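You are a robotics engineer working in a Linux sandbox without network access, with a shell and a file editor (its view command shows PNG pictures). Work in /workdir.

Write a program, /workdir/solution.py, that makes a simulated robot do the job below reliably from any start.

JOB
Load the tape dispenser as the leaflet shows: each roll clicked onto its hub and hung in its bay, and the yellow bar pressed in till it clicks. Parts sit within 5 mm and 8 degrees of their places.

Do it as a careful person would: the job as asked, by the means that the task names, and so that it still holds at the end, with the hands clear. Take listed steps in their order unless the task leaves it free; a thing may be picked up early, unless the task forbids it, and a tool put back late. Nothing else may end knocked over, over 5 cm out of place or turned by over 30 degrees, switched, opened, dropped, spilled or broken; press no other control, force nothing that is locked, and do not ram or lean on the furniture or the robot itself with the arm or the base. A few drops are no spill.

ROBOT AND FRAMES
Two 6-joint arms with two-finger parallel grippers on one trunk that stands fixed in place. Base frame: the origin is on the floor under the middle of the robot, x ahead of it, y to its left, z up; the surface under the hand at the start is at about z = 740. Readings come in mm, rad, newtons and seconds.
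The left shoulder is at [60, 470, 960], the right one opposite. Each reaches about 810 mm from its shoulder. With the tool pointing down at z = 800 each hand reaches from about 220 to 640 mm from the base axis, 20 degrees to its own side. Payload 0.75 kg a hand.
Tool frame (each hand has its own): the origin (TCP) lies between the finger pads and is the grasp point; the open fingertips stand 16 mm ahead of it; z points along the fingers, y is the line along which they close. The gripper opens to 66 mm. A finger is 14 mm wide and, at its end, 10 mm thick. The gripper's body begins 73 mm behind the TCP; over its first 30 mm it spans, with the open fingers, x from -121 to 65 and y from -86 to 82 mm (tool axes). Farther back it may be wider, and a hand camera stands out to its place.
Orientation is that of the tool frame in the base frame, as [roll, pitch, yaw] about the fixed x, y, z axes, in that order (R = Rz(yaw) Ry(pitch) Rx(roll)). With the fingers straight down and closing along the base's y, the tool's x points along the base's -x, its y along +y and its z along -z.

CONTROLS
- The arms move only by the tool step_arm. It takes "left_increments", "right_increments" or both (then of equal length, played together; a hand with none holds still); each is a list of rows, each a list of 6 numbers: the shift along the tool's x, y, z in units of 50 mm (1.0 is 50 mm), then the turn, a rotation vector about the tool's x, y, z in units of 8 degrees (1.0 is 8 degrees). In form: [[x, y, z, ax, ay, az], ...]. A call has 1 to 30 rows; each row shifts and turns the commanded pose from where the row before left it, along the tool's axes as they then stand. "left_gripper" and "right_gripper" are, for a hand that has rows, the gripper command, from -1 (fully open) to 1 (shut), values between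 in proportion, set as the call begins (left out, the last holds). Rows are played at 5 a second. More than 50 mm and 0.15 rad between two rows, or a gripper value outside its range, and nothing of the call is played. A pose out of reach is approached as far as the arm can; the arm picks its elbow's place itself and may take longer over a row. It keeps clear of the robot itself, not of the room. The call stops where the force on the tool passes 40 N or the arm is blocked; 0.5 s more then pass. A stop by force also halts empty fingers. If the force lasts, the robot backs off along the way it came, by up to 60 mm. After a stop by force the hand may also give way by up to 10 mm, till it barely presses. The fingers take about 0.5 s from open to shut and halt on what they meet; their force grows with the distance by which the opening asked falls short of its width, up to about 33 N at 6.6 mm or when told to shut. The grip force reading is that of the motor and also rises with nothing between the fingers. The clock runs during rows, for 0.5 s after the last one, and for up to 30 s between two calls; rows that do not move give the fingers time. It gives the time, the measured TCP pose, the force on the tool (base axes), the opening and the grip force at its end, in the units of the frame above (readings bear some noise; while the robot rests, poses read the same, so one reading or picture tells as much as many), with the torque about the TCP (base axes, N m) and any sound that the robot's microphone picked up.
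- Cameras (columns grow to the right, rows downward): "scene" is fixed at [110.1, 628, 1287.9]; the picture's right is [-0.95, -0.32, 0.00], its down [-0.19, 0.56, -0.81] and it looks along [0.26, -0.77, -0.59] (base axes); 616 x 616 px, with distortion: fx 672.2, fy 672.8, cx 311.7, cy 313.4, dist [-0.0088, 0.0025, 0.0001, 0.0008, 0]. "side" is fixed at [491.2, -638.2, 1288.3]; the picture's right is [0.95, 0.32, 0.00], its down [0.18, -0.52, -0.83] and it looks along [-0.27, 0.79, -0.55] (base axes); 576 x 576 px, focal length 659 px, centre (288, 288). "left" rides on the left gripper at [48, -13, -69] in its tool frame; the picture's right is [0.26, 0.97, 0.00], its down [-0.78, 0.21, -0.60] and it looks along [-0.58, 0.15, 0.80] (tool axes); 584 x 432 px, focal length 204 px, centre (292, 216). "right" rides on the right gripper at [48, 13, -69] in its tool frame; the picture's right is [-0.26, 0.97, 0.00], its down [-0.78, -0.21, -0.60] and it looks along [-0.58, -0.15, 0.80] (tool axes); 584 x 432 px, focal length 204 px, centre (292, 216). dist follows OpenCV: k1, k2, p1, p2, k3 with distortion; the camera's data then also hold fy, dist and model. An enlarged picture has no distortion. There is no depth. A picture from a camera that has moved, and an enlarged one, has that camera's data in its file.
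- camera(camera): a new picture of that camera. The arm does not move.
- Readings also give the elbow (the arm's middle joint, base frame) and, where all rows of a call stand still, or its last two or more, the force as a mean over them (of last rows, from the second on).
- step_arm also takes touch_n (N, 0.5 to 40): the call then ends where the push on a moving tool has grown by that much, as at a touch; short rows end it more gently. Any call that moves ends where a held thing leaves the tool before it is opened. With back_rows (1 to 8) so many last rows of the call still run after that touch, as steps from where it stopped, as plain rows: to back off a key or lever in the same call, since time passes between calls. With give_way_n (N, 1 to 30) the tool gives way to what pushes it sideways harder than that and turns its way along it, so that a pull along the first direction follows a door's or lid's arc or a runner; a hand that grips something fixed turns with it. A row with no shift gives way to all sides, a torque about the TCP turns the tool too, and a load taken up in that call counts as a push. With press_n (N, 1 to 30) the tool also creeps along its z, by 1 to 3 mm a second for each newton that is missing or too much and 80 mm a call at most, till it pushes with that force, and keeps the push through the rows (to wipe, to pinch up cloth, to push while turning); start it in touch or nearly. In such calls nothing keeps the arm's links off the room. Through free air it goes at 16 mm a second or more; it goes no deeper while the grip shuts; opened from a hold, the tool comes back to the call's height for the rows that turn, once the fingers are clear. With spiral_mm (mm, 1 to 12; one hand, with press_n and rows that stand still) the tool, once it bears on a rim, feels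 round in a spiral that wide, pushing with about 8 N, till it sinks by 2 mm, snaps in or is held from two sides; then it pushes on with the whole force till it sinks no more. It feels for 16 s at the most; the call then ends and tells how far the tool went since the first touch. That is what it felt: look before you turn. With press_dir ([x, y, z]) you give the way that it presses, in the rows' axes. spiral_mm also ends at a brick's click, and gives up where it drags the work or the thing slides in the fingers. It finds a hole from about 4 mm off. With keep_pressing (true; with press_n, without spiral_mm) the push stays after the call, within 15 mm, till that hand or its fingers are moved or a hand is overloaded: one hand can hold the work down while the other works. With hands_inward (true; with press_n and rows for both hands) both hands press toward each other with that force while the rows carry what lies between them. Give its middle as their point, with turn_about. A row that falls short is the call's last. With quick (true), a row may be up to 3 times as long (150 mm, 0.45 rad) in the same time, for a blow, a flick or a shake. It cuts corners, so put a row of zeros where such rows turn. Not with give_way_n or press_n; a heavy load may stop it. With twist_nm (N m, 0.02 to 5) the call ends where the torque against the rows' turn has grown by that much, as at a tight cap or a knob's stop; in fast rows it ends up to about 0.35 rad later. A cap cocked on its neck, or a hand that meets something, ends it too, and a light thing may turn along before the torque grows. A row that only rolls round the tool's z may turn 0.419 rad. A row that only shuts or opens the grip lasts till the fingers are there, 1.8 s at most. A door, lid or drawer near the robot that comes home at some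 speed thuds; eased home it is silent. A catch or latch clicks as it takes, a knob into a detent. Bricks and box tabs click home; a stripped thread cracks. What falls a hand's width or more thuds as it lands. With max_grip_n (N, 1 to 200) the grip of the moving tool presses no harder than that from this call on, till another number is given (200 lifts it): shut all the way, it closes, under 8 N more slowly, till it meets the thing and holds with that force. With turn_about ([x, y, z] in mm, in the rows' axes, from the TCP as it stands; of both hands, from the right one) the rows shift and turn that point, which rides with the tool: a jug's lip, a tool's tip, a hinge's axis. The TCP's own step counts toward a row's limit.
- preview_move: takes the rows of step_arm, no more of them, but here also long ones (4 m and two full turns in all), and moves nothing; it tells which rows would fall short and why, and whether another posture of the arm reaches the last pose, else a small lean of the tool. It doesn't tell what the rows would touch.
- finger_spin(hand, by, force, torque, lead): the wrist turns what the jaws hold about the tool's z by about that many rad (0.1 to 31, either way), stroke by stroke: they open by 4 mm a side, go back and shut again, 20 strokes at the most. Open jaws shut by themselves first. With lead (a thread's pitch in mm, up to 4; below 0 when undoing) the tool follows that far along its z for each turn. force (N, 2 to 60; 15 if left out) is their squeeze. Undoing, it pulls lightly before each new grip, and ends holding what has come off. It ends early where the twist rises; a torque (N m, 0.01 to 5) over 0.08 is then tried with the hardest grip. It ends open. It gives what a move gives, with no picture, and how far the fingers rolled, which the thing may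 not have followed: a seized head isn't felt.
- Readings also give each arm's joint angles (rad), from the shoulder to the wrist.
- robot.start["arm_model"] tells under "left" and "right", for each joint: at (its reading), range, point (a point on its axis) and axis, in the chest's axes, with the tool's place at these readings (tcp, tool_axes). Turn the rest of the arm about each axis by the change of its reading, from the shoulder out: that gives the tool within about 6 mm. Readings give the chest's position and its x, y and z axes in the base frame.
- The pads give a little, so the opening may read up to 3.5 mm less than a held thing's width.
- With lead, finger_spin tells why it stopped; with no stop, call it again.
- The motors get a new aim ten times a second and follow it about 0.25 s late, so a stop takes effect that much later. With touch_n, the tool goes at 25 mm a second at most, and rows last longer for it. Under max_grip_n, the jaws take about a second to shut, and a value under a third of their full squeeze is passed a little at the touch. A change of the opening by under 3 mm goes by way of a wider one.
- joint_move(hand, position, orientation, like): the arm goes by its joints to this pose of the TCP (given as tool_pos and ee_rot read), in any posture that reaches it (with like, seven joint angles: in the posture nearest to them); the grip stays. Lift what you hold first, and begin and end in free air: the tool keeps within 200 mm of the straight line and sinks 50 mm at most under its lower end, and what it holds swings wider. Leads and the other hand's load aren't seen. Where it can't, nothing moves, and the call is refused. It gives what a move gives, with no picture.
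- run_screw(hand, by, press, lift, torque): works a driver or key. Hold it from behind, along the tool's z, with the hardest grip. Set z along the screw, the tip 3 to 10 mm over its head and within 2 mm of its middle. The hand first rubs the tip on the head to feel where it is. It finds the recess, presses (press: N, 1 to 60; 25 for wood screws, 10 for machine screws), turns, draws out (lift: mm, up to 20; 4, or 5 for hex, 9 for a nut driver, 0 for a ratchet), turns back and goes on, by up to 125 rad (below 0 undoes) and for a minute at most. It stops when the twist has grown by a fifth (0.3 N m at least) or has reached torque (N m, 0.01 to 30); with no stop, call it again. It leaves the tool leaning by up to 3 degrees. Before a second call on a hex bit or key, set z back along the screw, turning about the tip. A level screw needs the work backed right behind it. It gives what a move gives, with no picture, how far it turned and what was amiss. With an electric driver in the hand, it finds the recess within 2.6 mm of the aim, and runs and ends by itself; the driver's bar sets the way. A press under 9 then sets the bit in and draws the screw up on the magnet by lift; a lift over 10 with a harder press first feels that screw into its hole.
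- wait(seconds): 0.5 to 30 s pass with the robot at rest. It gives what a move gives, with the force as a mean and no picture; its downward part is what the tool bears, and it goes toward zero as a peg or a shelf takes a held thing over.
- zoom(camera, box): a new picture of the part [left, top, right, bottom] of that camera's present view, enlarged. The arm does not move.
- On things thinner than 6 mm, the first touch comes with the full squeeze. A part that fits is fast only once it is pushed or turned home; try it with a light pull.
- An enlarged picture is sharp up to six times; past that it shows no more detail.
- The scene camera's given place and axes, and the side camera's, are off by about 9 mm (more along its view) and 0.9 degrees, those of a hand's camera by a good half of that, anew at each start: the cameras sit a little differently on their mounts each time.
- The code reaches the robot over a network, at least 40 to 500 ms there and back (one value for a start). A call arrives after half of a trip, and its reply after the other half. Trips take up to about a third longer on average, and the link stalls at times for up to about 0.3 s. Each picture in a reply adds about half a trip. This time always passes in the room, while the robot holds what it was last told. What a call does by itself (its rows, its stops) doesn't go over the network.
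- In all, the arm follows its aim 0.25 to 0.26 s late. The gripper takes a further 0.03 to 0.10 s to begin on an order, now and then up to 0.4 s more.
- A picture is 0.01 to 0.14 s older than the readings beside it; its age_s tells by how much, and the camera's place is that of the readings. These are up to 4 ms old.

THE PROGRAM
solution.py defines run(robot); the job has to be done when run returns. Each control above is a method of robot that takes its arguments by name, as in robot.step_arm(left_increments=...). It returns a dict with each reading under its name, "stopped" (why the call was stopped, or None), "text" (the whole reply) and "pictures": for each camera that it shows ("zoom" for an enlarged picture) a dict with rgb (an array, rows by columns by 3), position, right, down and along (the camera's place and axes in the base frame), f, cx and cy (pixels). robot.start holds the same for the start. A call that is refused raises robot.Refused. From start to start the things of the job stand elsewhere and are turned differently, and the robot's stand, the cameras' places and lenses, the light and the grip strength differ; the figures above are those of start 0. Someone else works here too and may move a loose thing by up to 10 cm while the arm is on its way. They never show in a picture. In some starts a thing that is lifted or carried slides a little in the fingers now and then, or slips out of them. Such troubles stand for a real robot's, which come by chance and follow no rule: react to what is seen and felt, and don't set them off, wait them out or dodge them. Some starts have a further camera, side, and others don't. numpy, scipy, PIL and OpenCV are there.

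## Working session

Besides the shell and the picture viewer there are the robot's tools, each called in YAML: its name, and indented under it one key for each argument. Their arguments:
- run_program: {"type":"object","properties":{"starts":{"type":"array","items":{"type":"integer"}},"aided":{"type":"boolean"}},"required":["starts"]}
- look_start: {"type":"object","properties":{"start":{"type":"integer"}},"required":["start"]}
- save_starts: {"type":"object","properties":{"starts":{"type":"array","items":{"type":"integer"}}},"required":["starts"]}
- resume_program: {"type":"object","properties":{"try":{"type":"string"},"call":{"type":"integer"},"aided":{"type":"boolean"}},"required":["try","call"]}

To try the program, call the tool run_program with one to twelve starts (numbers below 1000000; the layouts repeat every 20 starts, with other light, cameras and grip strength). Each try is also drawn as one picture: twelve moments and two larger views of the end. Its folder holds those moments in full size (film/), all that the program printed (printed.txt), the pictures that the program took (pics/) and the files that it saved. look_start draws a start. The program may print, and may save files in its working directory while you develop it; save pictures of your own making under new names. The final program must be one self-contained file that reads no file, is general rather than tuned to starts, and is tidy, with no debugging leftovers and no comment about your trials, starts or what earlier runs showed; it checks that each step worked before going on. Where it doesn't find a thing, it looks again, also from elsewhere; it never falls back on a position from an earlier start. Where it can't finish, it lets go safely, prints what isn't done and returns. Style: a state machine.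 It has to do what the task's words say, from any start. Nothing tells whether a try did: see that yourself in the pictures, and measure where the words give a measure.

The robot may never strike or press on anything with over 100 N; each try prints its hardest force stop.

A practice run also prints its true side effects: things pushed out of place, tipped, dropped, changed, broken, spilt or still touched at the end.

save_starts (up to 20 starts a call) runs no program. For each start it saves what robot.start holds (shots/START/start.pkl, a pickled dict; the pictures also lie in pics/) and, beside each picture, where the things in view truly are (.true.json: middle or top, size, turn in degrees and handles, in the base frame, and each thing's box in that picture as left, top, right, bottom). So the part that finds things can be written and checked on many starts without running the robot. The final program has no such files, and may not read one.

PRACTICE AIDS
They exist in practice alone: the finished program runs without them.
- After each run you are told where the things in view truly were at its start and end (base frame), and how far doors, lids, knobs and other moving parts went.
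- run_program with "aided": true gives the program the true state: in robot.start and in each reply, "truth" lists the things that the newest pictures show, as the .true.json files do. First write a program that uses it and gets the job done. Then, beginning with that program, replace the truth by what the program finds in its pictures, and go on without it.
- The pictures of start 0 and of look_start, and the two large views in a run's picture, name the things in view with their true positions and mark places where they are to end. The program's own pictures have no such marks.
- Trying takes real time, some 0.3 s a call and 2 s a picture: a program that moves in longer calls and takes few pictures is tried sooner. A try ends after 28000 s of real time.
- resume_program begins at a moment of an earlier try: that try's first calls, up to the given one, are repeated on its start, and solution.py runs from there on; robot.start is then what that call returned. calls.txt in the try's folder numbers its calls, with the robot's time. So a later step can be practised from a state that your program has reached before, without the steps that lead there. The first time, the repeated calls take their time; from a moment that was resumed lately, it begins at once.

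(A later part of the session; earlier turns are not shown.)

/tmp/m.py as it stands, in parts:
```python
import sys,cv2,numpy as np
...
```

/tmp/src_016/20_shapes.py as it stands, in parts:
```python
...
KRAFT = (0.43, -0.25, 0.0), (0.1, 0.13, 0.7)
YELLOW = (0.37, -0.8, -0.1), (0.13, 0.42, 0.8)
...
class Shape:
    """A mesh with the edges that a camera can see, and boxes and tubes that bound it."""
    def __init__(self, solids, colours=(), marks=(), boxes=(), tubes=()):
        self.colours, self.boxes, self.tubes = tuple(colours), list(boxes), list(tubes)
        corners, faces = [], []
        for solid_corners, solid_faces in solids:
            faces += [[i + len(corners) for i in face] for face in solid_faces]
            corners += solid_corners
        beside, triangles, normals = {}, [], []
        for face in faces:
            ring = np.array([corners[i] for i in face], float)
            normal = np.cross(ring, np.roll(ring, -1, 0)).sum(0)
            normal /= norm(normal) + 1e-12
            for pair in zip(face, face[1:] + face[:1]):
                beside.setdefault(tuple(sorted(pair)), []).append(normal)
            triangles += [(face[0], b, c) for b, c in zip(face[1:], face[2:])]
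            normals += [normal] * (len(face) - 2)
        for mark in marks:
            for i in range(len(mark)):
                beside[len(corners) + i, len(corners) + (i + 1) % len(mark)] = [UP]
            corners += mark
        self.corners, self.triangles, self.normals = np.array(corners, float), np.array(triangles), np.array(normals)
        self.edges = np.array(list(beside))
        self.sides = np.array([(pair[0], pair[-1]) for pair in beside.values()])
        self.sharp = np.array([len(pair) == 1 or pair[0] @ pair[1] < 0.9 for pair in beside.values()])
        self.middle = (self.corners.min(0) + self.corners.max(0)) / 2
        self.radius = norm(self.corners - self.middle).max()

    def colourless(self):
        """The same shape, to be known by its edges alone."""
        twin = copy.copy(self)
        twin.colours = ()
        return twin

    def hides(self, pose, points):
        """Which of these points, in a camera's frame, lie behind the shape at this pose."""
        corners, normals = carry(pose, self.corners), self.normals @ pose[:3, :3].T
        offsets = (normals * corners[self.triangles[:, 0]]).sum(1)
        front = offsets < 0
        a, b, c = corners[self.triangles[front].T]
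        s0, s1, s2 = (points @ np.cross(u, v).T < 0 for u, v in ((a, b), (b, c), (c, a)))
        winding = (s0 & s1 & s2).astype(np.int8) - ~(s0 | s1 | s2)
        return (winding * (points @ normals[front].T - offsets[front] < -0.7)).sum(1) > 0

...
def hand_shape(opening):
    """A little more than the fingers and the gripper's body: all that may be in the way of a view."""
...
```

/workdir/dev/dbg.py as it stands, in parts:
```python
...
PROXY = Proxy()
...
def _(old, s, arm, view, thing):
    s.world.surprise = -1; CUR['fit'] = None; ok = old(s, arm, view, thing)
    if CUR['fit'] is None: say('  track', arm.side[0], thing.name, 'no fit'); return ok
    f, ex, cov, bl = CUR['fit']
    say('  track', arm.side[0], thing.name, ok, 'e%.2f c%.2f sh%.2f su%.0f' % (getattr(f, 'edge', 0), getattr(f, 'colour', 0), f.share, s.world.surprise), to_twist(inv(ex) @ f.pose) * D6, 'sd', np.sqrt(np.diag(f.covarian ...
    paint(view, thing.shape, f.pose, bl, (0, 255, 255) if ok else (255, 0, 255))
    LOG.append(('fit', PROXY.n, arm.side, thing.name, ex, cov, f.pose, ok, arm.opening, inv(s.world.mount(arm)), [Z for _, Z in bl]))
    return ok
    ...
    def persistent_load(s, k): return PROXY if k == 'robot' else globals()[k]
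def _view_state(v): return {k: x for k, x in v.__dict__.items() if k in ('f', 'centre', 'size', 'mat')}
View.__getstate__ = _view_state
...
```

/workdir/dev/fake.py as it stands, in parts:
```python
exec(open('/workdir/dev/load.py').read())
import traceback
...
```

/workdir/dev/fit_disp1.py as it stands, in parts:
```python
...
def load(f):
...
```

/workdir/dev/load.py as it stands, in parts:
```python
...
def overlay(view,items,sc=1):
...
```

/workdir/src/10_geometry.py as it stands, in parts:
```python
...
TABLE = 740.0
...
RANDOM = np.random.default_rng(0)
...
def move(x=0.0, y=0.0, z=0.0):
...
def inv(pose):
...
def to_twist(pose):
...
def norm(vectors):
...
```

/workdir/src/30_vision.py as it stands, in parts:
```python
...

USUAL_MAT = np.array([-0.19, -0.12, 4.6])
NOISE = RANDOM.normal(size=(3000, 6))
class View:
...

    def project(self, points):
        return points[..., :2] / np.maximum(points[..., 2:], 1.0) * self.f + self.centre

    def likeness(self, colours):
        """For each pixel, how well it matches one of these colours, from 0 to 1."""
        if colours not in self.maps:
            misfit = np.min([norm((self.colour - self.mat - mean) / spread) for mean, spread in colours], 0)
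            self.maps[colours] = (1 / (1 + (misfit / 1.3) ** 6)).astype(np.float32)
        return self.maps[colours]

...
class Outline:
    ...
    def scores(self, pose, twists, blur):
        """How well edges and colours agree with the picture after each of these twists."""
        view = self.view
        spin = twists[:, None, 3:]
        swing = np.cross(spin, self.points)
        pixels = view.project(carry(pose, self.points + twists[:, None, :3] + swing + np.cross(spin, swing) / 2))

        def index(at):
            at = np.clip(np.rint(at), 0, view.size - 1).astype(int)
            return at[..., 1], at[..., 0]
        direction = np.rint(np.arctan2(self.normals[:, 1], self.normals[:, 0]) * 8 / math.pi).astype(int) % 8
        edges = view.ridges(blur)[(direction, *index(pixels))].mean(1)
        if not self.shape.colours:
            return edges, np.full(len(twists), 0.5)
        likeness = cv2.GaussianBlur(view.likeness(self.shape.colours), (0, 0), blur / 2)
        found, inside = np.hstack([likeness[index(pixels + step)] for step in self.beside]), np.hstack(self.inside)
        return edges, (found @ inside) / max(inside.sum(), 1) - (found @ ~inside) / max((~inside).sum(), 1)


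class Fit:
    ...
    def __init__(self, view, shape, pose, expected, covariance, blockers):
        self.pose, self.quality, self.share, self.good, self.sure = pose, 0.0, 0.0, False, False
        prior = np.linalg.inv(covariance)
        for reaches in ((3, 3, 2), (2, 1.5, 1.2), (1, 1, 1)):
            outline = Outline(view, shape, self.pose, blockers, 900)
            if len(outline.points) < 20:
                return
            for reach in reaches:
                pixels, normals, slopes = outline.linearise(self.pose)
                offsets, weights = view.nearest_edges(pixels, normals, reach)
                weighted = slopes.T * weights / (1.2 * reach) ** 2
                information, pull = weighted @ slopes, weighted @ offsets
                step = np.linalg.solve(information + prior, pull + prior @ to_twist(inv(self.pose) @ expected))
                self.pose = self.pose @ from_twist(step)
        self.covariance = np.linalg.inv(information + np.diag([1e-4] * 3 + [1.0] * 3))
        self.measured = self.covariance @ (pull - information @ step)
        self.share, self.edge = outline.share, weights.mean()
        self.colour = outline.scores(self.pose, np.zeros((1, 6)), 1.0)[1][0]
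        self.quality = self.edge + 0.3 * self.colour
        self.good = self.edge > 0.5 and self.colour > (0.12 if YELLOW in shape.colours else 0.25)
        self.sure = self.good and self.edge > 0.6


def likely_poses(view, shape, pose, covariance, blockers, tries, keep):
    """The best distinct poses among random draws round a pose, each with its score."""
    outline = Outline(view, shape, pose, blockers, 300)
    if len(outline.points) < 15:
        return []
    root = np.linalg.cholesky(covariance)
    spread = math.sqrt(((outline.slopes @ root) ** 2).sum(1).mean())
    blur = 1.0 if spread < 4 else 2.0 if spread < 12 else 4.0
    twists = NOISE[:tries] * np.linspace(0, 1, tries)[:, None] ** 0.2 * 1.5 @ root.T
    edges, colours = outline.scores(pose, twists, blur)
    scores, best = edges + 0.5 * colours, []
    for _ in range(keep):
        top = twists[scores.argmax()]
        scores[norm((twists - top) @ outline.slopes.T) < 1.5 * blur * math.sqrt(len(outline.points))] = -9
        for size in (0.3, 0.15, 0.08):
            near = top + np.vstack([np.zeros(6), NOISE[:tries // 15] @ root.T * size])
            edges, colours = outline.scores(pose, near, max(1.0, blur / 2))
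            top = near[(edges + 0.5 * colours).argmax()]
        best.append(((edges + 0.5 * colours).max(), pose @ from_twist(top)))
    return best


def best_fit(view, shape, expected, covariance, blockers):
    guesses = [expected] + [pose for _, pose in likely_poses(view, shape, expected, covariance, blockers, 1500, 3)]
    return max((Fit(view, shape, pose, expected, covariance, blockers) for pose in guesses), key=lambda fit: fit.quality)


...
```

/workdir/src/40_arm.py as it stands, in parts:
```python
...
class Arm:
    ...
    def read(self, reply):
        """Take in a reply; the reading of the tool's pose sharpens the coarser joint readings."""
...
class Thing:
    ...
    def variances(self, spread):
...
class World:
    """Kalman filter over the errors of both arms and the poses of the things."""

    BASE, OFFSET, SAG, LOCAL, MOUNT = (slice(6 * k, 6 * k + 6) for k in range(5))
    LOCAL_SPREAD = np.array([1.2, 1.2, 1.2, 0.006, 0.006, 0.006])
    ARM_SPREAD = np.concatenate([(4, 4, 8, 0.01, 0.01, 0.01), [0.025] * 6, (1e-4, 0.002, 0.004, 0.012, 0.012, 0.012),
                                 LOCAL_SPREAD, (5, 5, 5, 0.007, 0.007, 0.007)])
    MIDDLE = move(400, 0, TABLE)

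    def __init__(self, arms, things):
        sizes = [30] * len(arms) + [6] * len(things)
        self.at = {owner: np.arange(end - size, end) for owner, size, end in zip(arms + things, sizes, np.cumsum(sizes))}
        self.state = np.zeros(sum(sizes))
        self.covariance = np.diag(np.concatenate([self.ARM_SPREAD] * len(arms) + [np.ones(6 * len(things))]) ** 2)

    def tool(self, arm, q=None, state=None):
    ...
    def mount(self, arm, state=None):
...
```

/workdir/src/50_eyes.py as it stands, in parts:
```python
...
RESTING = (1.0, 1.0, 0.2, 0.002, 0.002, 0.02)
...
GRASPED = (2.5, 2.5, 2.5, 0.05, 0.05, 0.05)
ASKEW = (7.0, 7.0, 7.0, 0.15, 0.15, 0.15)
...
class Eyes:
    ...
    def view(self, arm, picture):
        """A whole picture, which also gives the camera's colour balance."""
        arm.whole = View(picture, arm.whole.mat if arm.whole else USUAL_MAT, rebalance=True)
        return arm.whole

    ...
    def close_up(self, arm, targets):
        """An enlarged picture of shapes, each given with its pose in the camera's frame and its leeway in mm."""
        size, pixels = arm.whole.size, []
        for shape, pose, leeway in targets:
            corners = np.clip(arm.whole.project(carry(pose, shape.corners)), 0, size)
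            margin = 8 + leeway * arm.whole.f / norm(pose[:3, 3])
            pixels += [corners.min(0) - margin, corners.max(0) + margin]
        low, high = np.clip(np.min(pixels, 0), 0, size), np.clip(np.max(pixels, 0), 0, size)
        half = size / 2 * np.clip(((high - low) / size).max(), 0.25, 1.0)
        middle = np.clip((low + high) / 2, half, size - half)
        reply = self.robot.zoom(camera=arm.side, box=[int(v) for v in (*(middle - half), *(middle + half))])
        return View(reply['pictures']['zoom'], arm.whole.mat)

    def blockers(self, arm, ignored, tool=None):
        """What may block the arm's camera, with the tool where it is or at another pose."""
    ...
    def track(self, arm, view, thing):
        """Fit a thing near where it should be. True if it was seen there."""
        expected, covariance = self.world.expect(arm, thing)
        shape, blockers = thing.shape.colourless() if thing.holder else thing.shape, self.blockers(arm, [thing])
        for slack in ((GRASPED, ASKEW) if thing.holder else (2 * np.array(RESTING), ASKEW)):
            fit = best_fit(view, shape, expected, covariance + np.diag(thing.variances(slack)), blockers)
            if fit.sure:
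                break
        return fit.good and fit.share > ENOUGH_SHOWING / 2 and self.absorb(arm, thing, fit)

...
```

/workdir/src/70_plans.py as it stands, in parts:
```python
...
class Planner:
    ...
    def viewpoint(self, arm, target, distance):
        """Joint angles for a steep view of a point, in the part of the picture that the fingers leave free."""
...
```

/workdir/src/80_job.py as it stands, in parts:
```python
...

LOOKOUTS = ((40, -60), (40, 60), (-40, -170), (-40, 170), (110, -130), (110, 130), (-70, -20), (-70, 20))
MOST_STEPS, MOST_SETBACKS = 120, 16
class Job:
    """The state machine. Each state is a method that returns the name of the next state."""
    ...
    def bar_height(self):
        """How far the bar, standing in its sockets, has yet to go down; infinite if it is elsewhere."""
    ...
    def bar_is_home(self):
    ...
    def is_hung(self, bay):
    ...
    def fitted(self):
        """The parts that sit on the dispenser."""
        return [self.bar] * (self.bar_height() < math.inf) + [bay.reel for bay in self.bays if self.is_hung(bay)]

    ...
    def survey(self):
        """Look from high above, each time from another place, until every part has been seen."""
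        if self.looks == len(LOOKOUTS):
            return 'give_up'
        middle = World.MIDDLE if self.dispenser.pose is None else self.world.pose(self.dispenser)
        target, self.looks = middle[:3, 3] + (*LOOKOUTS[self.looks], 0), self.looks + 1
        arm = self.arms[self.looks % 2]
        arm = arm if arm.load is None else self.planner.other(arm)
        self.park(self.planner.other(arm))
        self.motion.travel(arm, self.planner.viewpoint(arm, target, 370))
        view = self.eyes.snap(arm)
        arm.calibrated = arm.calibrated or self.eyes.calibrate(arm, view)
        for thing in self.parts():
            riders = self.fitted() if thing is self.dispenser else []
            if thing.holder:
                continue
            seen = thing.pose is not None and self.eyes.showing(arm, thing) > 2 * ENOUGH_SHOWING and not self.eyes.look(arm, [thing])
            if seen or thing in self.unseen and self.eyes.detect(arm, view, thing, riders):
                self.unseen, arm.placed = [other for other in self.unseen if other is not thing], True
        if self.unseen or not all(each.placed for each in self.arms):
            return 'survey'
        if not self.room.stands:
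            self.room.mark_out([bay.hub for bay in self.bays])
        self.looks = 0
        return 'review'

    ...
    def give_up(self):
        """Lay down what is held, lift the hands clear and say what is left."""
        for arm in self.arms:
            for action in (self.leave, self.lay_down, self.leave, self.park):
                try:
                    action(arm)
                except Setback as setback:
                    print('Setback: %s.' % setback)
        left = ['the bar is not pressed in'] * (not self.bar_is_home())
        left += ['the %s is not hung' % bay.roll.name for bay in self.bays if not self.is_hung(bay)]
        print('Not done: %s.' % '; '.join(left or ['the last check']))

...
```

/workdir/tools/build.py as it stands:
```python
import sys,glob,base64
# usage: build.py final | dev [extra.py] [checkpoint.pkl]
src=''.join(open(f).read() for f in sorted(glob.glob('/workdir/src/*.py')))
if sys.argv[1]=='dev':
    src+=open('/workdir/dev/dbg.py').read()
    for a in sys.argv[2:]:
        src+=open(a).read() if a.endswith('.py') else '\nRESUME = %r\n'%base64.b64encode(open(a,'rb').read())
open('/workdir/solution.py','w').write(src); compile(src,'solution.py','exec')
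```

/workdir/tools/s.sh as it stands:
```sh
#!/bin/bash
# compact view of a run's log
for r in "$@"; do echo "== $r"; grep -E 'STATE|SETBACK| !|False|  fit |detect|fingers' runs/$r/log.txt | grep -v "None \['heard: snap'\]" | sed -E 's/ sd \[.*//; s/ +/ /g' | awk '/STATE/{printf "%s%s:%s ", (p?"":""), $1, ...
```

View /tmp/a.png

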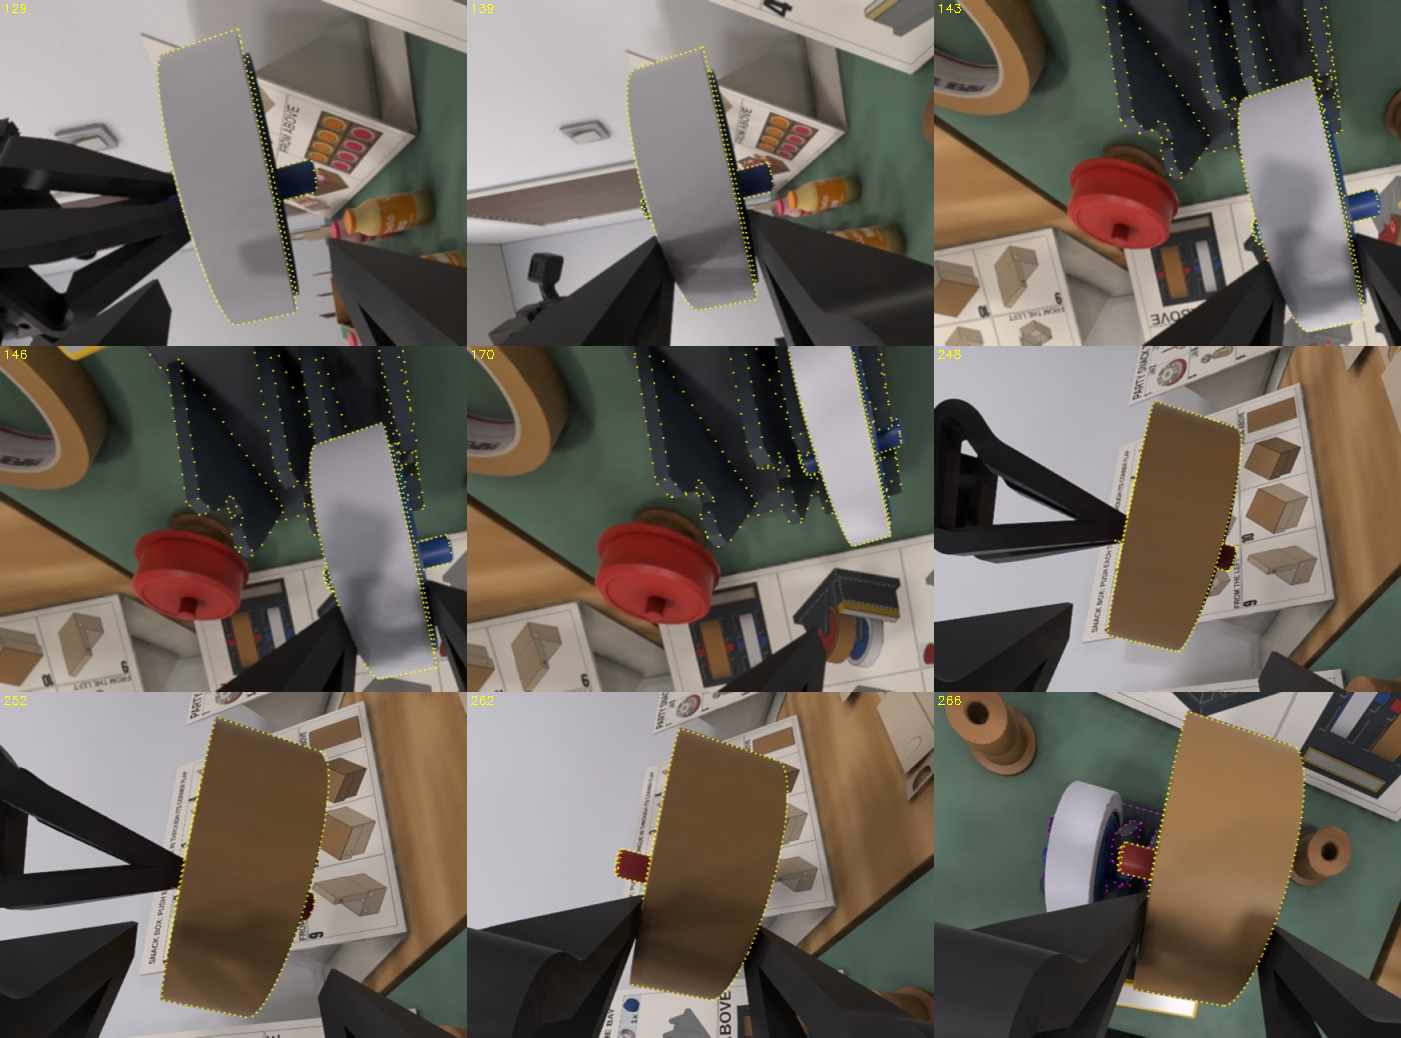

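```bash
cd /workdir && rm /tmp/a.png; python tools/m.py /tmp/a.png 3 0.8 runs/017_start1/ov/{133,137}.jpg runs/017_start6/pics/006_right.png runs/017_start6/pics/013_left.png runs/017_start2/pics/006_right.png runs/017_start2/ov/008.jpg runs/017_start3/pics/006_right.png runs/017_start2/ov/102.jpg runs/017_start1/pics/006_right.png
```

```text
[ WARN:0@0.042] global loadsave.cpp:275 findDecoder imread_('runs/017_start6/pics/013_left.png'): can't open/read file: check file path/integrity
Traceback (most recent call last):
  File "/workdir/tools/m.py", line 5, in <module>
    ims=[cv2.resize(i,None,fx=sc,fy=sc,interpolation=cv2.INTER_AREA if sc<1 else cv2.INTER_CUBIC) for i in ims]
         ~~~~~~~~~~^^^^^^^^^^^^^^^^^^^^^^^^^^^^^^^^^^^^^^^^^^^^^^^^^^^^^^^^^^^^^^^^^^^^^^^^^^^^^^
cv2.error: OpenCV(4.12.0) /io/opencv/modules/imgproc/src/resize.cpp:4208: error: (-215:Assertion failed) !ssize.empty() in function 'resize'
```

View /tmp/a.png

```text
The path /tmp/a.png does not exist. Please provide a valid path.
```

```bash
cd /workdir && ls runs/017_start6/pics/*left.png | head -3; python tools/m.py /tmp/a.png 3 0.8 runs/017_start1/ov/{133,137}.jpg runs/017_start6/pics/006_right.png $(ls runs/017_start6/pics/*left.png | sed -n 2p) runs/017_start2/pics/006_right.png runs/017_start2/ov/008.jpg runs/017_start3/pics/006_right.png runs/017_start2/ov/102.jpg runs/017_start1/pics/006_right.png
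```

```text
runs/017_start6/pics/000_left.png
runs/017_start6/pics/015_left.png
runs/017_start6/pics/038_left.png
```

View /tmp/a.png

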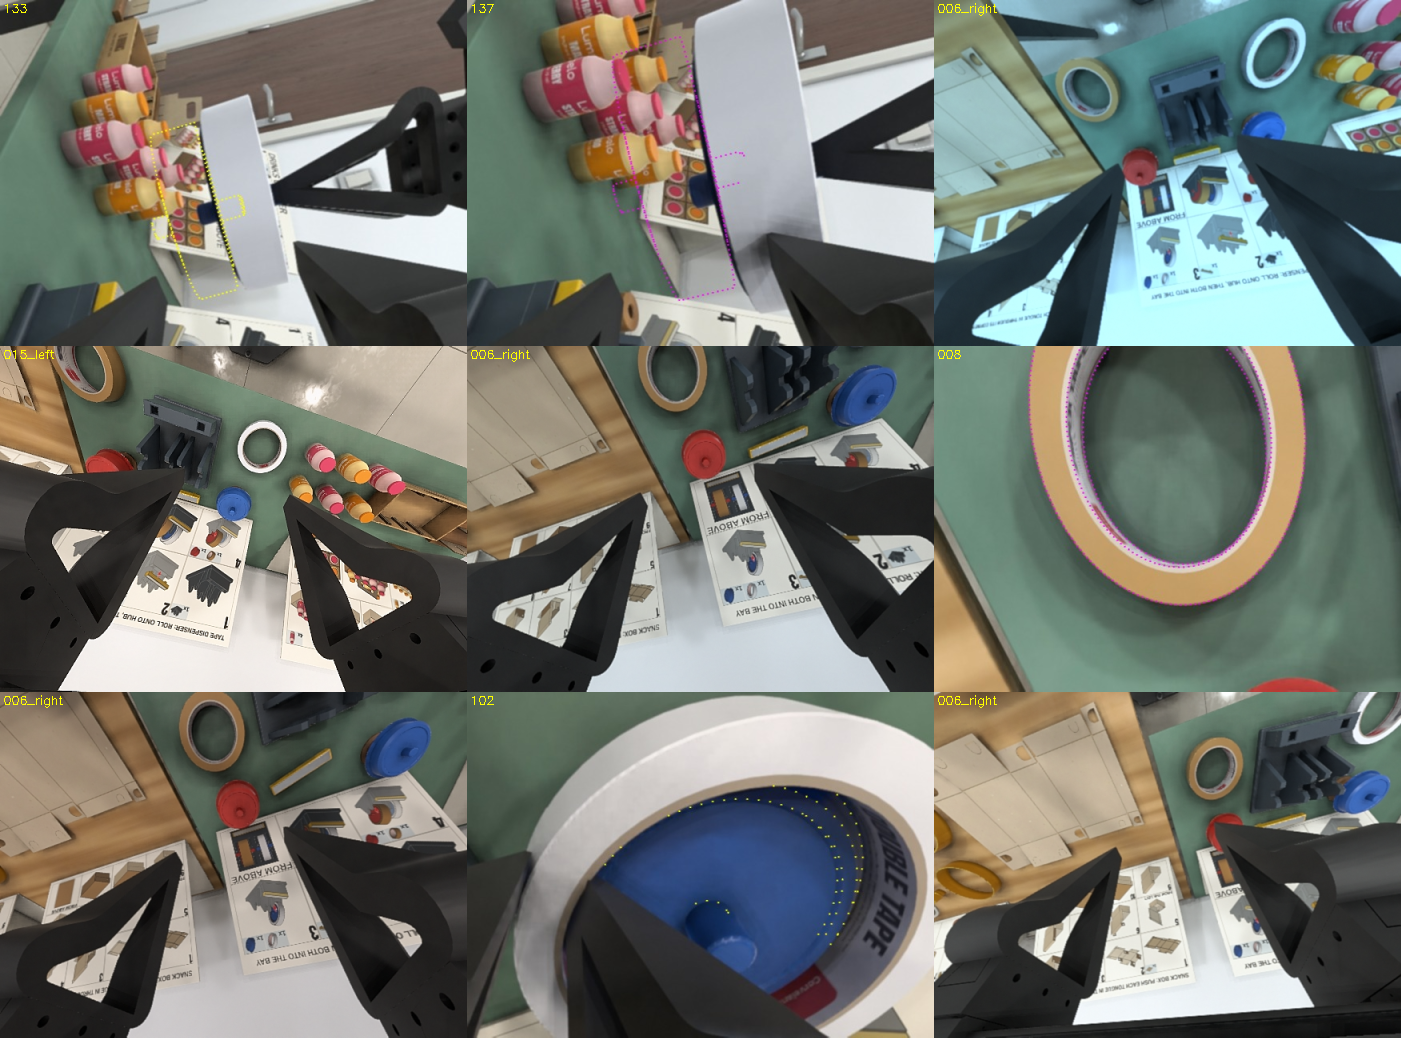

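```bash
cd /workdir && cat > dev/bal.py <<'E'
exec(open('/workdir/dev/load.py').read())
def bal(rgb):
    rgb=cv2.GaussianBlur(np.asarray(rgb,np.float32),(0,0),0.7)
    red,green,blue=cv2.split(np.log(rgb+8)); col=np.dstack([red-green,blue-green,(red+green+blue)/3])
    b=col[...,2]; lo,hi=np.percentile(b,[8,22]); dark=np.log(rgb[(b>lo)&(b<hi)].mean(0))
    cast=np.array([dark[0]-dark[1],dark[2]-dark[1]]); mat=np.r_[cast+(-0.19,-0.12),4.6]
    for _ in range(4):
        m=norm((col-mat)/(0.1,0.1,0.7))<1
        if m.mean()>0.015: mat=np.median(col[m],0)
    return cast,dark.mean(),mat,m
ims=[]
fs=[f'shots/{s}/pics/000_{h}.png' for s in range(20) for h in('left','right')]+sorted(glob.glob('runs/017*/pics/0[01][1-9]_[lr]*.png'))
for f in fs:
    im=cv2.imread(f); c,d,mat,m=bal(im[...,::-1]); print(f.replace('pics/','')[6:-4],c,round(d,1),mat,mat[:2]-c,round(m.mean(),3))
    im[m]=(255,0,255); ims.append(cv2.resize(im,None,fx=.3,fy=.3,interpolation=cv2.INTER_AREA))
while len(ims)%8: ims.append(ims[0]*0)
cv2.imwrite('/tmp/a.png',np.vstack([np.hstack(ims[i:i+8]) for i in range(0,len(ims),8)]))
E
python dev/bal.py; grep -A3 -B3 '^133   track' runs/017_start1/log.txt | cut -c1-170
```

```text
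0/000_left [0.05 0.01] 3.4 [-0.17 -0.1   4.46] [-0.21 -0.11] 0.161
0/000_right [ 0.06 -0.03] 3.4 [-0.15 -0.14  4.33] [-0.21 -0.12] 0.089
1/000_left [ 0.02 -0.05] 3.6 [-0.21 -0.15  4.6 ] [-0.23 -0.1 ] 0.167
1/000_right [-0.   -0.03] 3.6 [-0.23 -0.14  4.75] [-0.23 -0.11] 0.081
2/000_left [ 0.05 -0.09] 3.5 [-0.16 -0.17  4.57] [-0.21 -0.09] 0.182
2/000_right [-0.03 -0.01] 3.3 [-0.22 -0.11  4.41] [-0.2 -0.1] 0.092
3/000_left [ 0.12 -0.06] 3.5 [-0.11 -0.17  4.51] [-0.23 -0.11] 0.097
3/000_right [ 0.04 -0.02] 3.4 [-0.17 -0.14  4.45] [-0.22 -0.12] 0.084
4/000_left [ 0.04 -0.03] 3.8 [-0.17 -0.14  4.81] [-0.21 -0.11] 0.143
4/000_right [ 0.09 -0.1 ] 3.6 [-0.14 -0.19  4.69] [-0.23 -0.09] 0.094
5/000_left [ 0.07 -0.  ] 3.5 [-0.16 -0.12  4.55] [-0.22 -0.12] 0.113
5/000_right [0.02 0.02] 3.5 [-0.19 -0.11  4.57] [-0.21 -0.13] 0.058
6/000_left [ 0.06 -0.06] 3.7 [-0.17 -0.17  4.74] [-0.22 -0.11] 0.119
6/000_right [-0.38  0.16] 3.8 [-0.51  0.01  4.69] [-0.12 -0.15] 0.074
7/000_left [-0.01  0.01] 3.6 [-0.21 -0.12  4.64] [-0.2  -0.12] 0.115
7/000_right [ 0.04 -0.01] 3.4 [-0.18 -0.12  4.57] [-0.22 -0.11] 0.092
8/000_left [ 0.03 -0.03] 3.5 [-0.17 -0.14  4.59] [-0.21 -0.11] 0.142
8/000_right [0.02 0.  ] 3.6 [-0.18 -0.12  4.49] [-0.2  -0.12] 0.086
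9/000_left [-0.05  0.11] 3.6 [-0.24 -0.04  4.68] [-0.19 -0.15] 0.12
9/000_right [0.   0.07] 3.5 [-0.2  -0.07  4.6 ] [-0.2  -0.14] 0.116
10/000_left [0.04 0.06] 3.7 [-0.19 -0.06  4.66] [-0.23 -0.12] 0.16
10/000_right [0.03 0.04] 3.6 [-0.19 -0.07  4.57] [-0.22 -0.11] 0.095
11/000_left [0.04 0.02] 3.5 [-0.17 -0.11  4.61] [-0.2  -0.12] 0.166
11/000_right [0.04 0.01] 3.6 [-0.17 -0.11  4.7 ] [-0.21 -0.12] 0.093
12/000_left [0.01 0.02] 3.5 [-0.2  -0.1   4.48] [-0.21 -0.12] 0.156
12/000_right [ 0.04 -0.01] 3.3 [-0.18 -0.13  4.32] [-0.22 -0.11] 0.107
13/000_left [ 0.02 -0.01] 3.5 [-0.2  -0.14  4.57] [-0.22 -0.12] 0.121
13/000_right [-0.1   0.06] 3.3 [-0.29 -0.09  4.39] [-0.19 -0.14] 0.079
14/000_left [0.02 0.04] 3.4 [-0.2  -0.08  4.47] [-0.22 -0.13] 0.17
14/000_right [-0.01  0.05] 3.5 [-0.22 -0.08  4.45] [-0.21 -0.13] 0.106
15/000_left [-0.02  0.05] 3.6 [-0.23 -0.09  4.71] [-0.21 -0.14] 0.084
15/000_right [-0.    0.04] 3.5 [-0.23 -0.08  4.57] [-0.23 -0.12] 0.065
16/000_left [0.01 0.06] 3.6 [-0.2  -0.07  4.59] [-0.21 -0.13] 0.169
16/000_right [-0.05  0.06] 3.5 [-0.23 -0.08  4.46] [-0.18 -0.14] 0.12
17/000_left [ 0.08 -0.03] 3.5 [-0.15 -0.15  4.62] [-0.22 -0.12] 0.113
17/000_right [ 0.1  -0.05] 3.7 [-0.14 -0.15  4.75] [-0.24 -0.1 ] 0.106
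18/000_left [-0.07  0.04] 3.3 [-0.25 -0.09  4.57] [-0.18 -0.13] 0.102
18/000_right [-0.05  0.08] 3.2 [-0.23 -0.06  4.22] [-0.19 -0.14] 0.094
19/000_left [ 0.01 -0.01] 3.8 [-0.21 -0.12  4.85] [-0.21 -0.11] 0.192
19/000_right [-0.04  0.07] 3.7 [-0.24 -0.07  4.68] [-0.2  -0.14] 0.1
17_start1/006_right [-0.02 -0.01] 3.7 [-0.22 -0.14  4.71] [-0.2  -0.13] 0.099
17_start1/017_left [ 0.01 -0.04] 3.8 [-0.2  -0.15  4.64] [-0.21 -0.11] 0.175
17_start2/006_right [-0.04  0.01] 3.6 [-0.22 -0.11  4.42] [-0.18 -0.13] 0.109
17_start2/019_left [ 0.05 -0.09] 3.5 [-0.15 -0.18  4.51] [-0.2  -0.09] 0.158
17_start3/006_right [ 0.05 -0.03] 3.5 [-0.17 -0.14  4.43] [-0.22 -0.11] 0.129
17_start3/018_left [ 0.13 -0.07] 3.5 [-0.1  -0.17  4.49] [-0.23 -0.1 ] 0.17
17_start6/006_right [-0.37  0.16] 3.8 [-0.51  0.01  4.69] [-0.14 -0.15] 0.14
17_start6/015_left [ 0.07 -0.07] 3.7 [-0.16 -0.17  4.7 ] [-0.23 -0.1 ] 0.157
132    travel r 2 calls [1.18, 0.65, 1.82, 0.0, -0.92, 1.49] miss [ 1.4  0.1 -0.8 -7.1  8.  -0.1] tool [297.4  95.8 932.1]
133     fit e0.58 c0.50 sh1.00
133     fit e0.52 c0.50 sh1.00
133   track r white reel True e0.52 c0.50 sh1.00 su21 [ 11.5  11.  -26.6  -7.4  -1.1  -1.6] sd [0.2 0.6 0.1 0.1 0.1 5.8]
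134     step r [11.3 15.2 -4.9] miss [-2.3  0.  -2.4 -0.1  0.4  0.2] F [-3.  -6.7  1.9] 43.0
135     step r [13.6 15.1 -2.5] miss [-1.4 -0.5 -2.   0.1  0.1  0. ] F [-2.8 -6.8  2.4] 43.0
136     step r [12.7 15.7 -2.9] miss [ 0.1 -0.8 -0.4 -0.2 -0.2  0.2] F [-3.9 -9.1  2.5] 43.0
```

View /tmp/a.png

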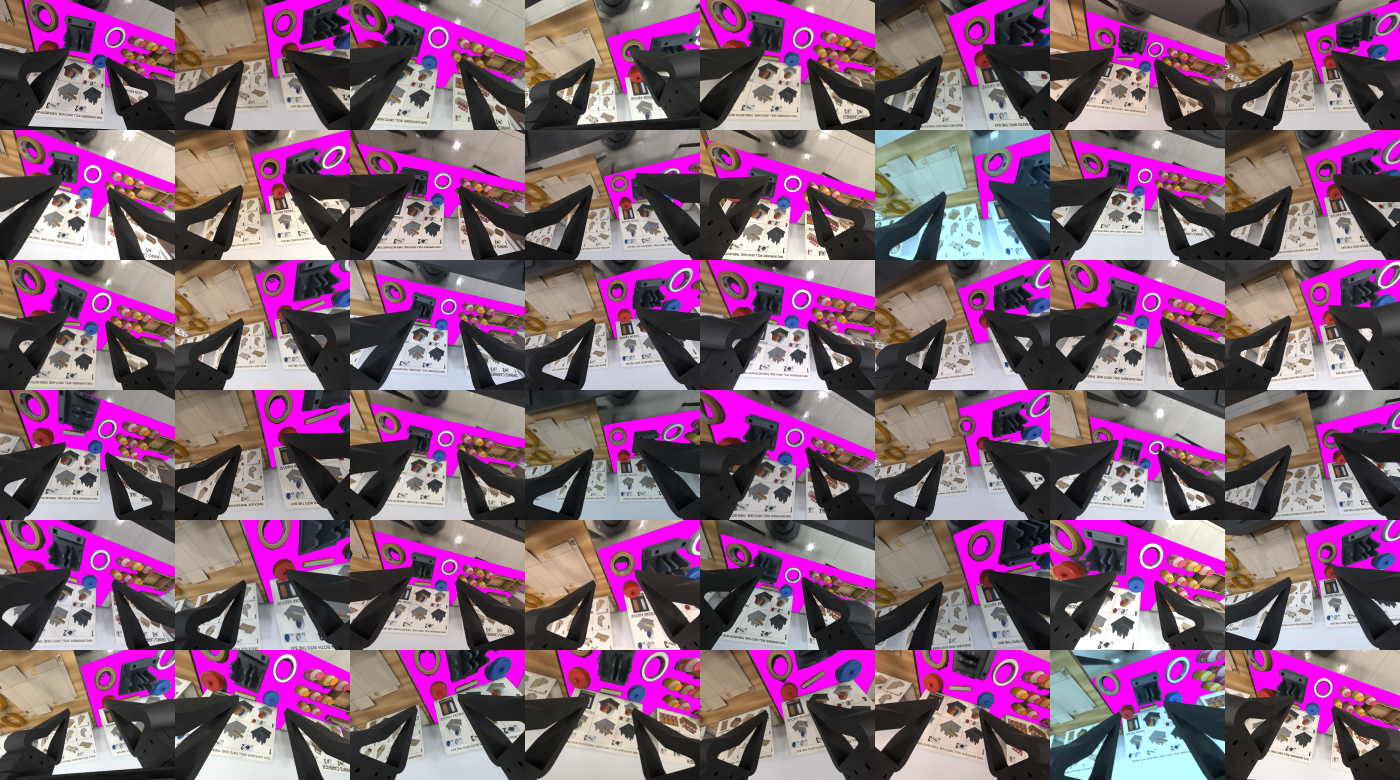

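```bash
cd /workdir && cat > tools/ed.py <<'E'
def sub(p,a,b,n=1):
    p='/workdir/'+p; s=open(p).read(); assert s.count(a)>=1,(p,a); s=s.replace(a,b) if n==0 else s.replace(a,b,n); open(p,'w').write(s)
def between(p,a,b,new):
    p='/workdir/'+p; s=open(p).read(); i=s.index(a); j=s.index(b,i); open(p,'w').write(s[:i]+new+s[j:])
E
python - <<'E'
exec(open('tools/ed.py').read())
p='src/30_vision.py'
between(p,"USUAL_MAT =","    def project(",'''MAT = np.array([83.0, 102.0, 89.5])
NOISE = RANDOM.normal(size=(6000, 6))


def log_colour(rgb):
    """Log red/green, log blue/green and log brightness."""
    return np.log(rgb + 8) @ np.float32([[1, 0, 1 / 3], [-1, -1, 1 / 3], [0, 1, 1 / 3]])


def colour_gains(picture):
    """Factors that give the mat its own colour; the black fingers give the first guess of the camera's cast."""
    rgb = cv2.blur(np.asarray(picture['rgb'], np.float32), (3, 3)).reshape(-1, 3)
    low, high = np.percentile(rgb.sum(1), (8, 22))
    black = rgb[(rgb.sum(1) >= low) & (rgb.sum(1) <= high)].mean(0) + 1
    gains = (black.mean() / black) ** 0.9
    for _ in range(4):
        is_mat = norm((log_colour(rgb * gains) - log_colour(MAT)) / (0.1, 0.1, 0.8)) < 1
        if is_mat.mean() > 0.015:
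            gains = MAT / np.median(rgb[is_mat], 0)
    return gains


class View:
    """One picture, with the maps of colour and of edges that the fits read."""

    def __init__(self, picture, gains):
        self.f, self.centre, self.gains = picture['f'], np.array([picture['cx'], picture['cy']]) - 0.5, gains
        self.rgb = cv2.GaussianBlur(np.float32(picture['rgb'] * gains), (0, 0), 0.7)
        self.size = np.array(self.rgb.shape[1::-1])
        self.colour = log_colour(self.rgb) - log_colour(MAT)
        self.maps = {}

''')
sub(p,"(self.colour - self.mat - mean)","(self.colour - mean)")
sub(p,'''        if not self.shape.colours:
            return edges, np.full(len(twists), 0.5)
''','')
sub(p,'''        return edges, (found @ inside) / max(inside.sum(), 1) - (found @ ~inside) / max((~inside).sum(), 1)
''','''        around = 0.25 if self.shape.aloft else (found @ ~inside) / max((~inside).sum(), 1)
        return edges, (found @ inside) / max(inside.sum(), 1) - around
''')
sub(p,'''        self.good = self.edge > 0.5 and self.colour > (0.12 if YELLOW in shape.colours else 0.25)
        self.sure = self.good and self.edge > 0.6
''','''        self.good = self.edge > 0.5 and self.colour > (0.12 if shape.aloft or {YELLOW, KRAFT} & set(shape.colours) else 0.3)
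        self.sure = self.good and self.quality > 0.78
''')
sub(p,'''    guesses = [expected] + [pose for _, pose in likely_poses(view, shape, expected, covariance, blockers, 1500, 3)]
''','''    tries, keep = (1500, 3) if covariance[:3, :3].trace() < 60 else (6000, 6)
    guesses = [expected] + [pose for _, pose in likely_poses(view, shape, expected, covariance, blockers, tries, keep)]
''')
sub(p,"NOISE[:tries // 15]","NOISE[:min(tries // 15, 150)]")
p='src/20_shapes.py'
between(p,"    def colourless(self):","    def hides(",'''    def held(self):
        """The same shape up in the air, where it may be in any light and before any background."""
        twin = copy.copy(self)
        twin.colours, twin.aloft = tuple((mean, (1.4 * spread[0], 1.4 * spread[1], 1.5)) for mean, spread in self.colours), True
        return twin

''')
sub(p,"self.colours, self.boxes, self.tubes = tuple(colours), list(boxes), list(tubes)","self.colours, self.boxes, self.tubes, self.aloft = tuple(colours), list(boxes), list(tubes), False")
p='src/50_eyes.py'
sub(p,"View(picture, arm.whole.mat if arm.whole else USUAL_MAT, rebalance=True)","View(picture, colour_gains(picture))")
sub(p,"arm.whole.mat)","arm.whole.gains)")
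between(p,"        shape, blockers = thing.shape.colourless()","        return fit.good and fit.share",'''        shape, blockers = thing.shape.held() if thing.holder else thing.shape, self.blockers(arm, [thing])

        def attempt(slack):
            return best_fit(view, shape, expected, covariance + np.diag(thing.variances(slack)), blockers)
        fit = attempt(GRASPED if thing.holder else 2 * np.array(RESTING))
        if not fit.sure:
            second = attempt(ASKEW)
            fit = second if second.quality > fit.quality + 0.04 else fit
''')
sub('src/40_arm.py',"(5, 5, 5, 0.007, 0.007, 0.007)","(4, 4, 8, 0.007, 0.007, 0.007)")
sub('dev/dbg.py',"'size', 'mat')","'size', 'gains')")
sub('dev/dbg.py',"LOG.append(('fit', PROXY.n, arm.side, thing.name, ex, cov, f.pose, ok, arm.opening, inv(s.world.mount(arm)), [Z for _, Z in bl]))",
 "LOG.append(('fit', PROXY.n, arm.side, thing.name, ex, cov, f.pose, ok, [a.opening for a in s.arms], bool(thing.holder), [Z for _, Z in bl], [t.name for t in s.things if t is not thing and t.pose is not None], view.gains))")
p='src/80_job.py'
sub(p,"return [self.bar] * (self.bar_height() < math.inf) + [bay.reel for bay in self.bays if self.is_hung(bay)]","return [bay.reel for bay in self.bays if self.is_hung(bay)] + ([self.bar] if self.bar_height() < math.inf else [])")
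sub(p,"['the bar is not pressed in'] * (not self.bar_is_home())","[] if self.bar_is_home() else ['the bar is not pressed in']")
sub(p,"LOOKOUTS = ((40, -60), (40, 60), (-40, -170), (-40, 170), (110, -130), (110, 130), (-70, -20), (-70, 20))","LOOKOUTS = ((10, -50), (30, 50), (90, -90), (90, 90), (-50, -150), (-50, 150), (60, -190), (60, 190), (-80, -20), (-80, 20))")
sub(p,"self.planner.viewpoint(arm, target, 370)","self.planner.viewpoint(arm, target, 420)")
sub('src/40_arm.py',"MIDDLE = move(400, 0, TABLE)","MIDDLE = move(400, 50, TABLE)")
E
cat > dev/refit.py <<'E'
exec(open('/workdir/dev/load.py').read())
# refit.py run [call numbers]: repeats the tracked fits of a run with the present source
d=pickle.load(open('/workdir/shots/0/start.pkl','rb'))
class R: start=d
J=Job(R); TH={t.name:t for t in J.things}
def cases(run):
    L=pickle.load(open(f'/workdir/runs/{run}/log.pkl','rb')); calls=[e[1] for e in L if e[0]=='call' and e[2] in('camera','zoom')]
    pics=[f for f in sorted(glob.glob(f'/workdir/runs/{run}/pics/*.png')) if '/000_' not in f][-len(calls):]; at=dict(zip(calls,pics))
    for e in L:
        if e[0]=='fit':
            p=json.load(open(at[e[1]][:-3]+'json')); p['rgb']=cv2.imread(at[e[1]])[...,::-1]; yield e,p
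if __name__=='__main__':
  run=sys.argv[1]; want=[int(a) for a in sys.argv[2:]]; ims=[]
  for e,p in cases(run):
    if want and e[1] not in want: continue
    g=colour_gains(dict(rgb=cv2.imread(f'/workdir/runs/{run}/pics/000_{e[2]}.png')[...,::-1])); v=View(p,g); t=TH[e[3]]
    if len(e)>11: bl=list(zip([hand_shape(o) for o in e[8]]+[TH[n].shape for n in e[11]],e[10])); held=e[9]
    else: bl=[(hand_shape(e[8] if (k==0)==(e[2]=='left') else 11),e[10][k]) for k in (0,1)]; held=True
    t0=time.time(); f=best_fit(v,t.shape.held() if held else t.shape,e[4],e[5],bl)
    print(e[1],e[3],'e%.2f c%.2f sh%.2f'%(f.edge,f.colour,f.share),to_twist(inv(e[4])@f.pose)*[1,1,1,57,57,57],np.sqrt(np.diag(e[5]))[:3],round(time.time()-t0,1))
    ims.append(overlay(v,[(t.shape,f.pose,bl)]))
  if want: cv2.imwrite('/tmp/a.png',cv2.resize(np.hstack(ims),None,fx=.7,fy=.7,interpolation=cv2.INTER_AREA))
E
python dev/refit.py 016_start0 118 125 129 139 143 241 248 252 262 266; python dev/refit.py 017_start1 133 137
```

```text
133 white reel e0.76 c0.64 sh0.92 [10.73  0.62  4.78 -1.   -0.45 -0.23] [10.57  9.28  9.07] 1.4
137 white reel e0.74 c0.67 sh0.65 [  0.06 -11.94  25.5    6.63   0.63  -0.06] [7.07 7.17 7.24] 1.2[ WARN:0@0.810] global loadsave.cpp:275 findDecoder imread_('/workdir/runs/016_start0/pics/000_left.png'): can't open/read file: check file path/integrity
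Traceback (most recent call last):
  File "/workdir/dev/refit.py", line 16, in <module>
    g=colour_gains(dict(rgb=cv2.imread(f'/workdir/runs/{run}/pics/000_{e[2]}.png')[...,::-1])); v=View(p,g); t=TH[e[3]]
                            ~~~~~~~~~~~~~~~~~~~~~~~~~~~~~~~~~~~~~~~~~~~~~~~~~~~~~~^^^^^^^^^^
TypeError: 'NoneType' object is not subscriptable
```

```bash
cd /workdir
python tools/build.py dev
```

```text
(no output)
```

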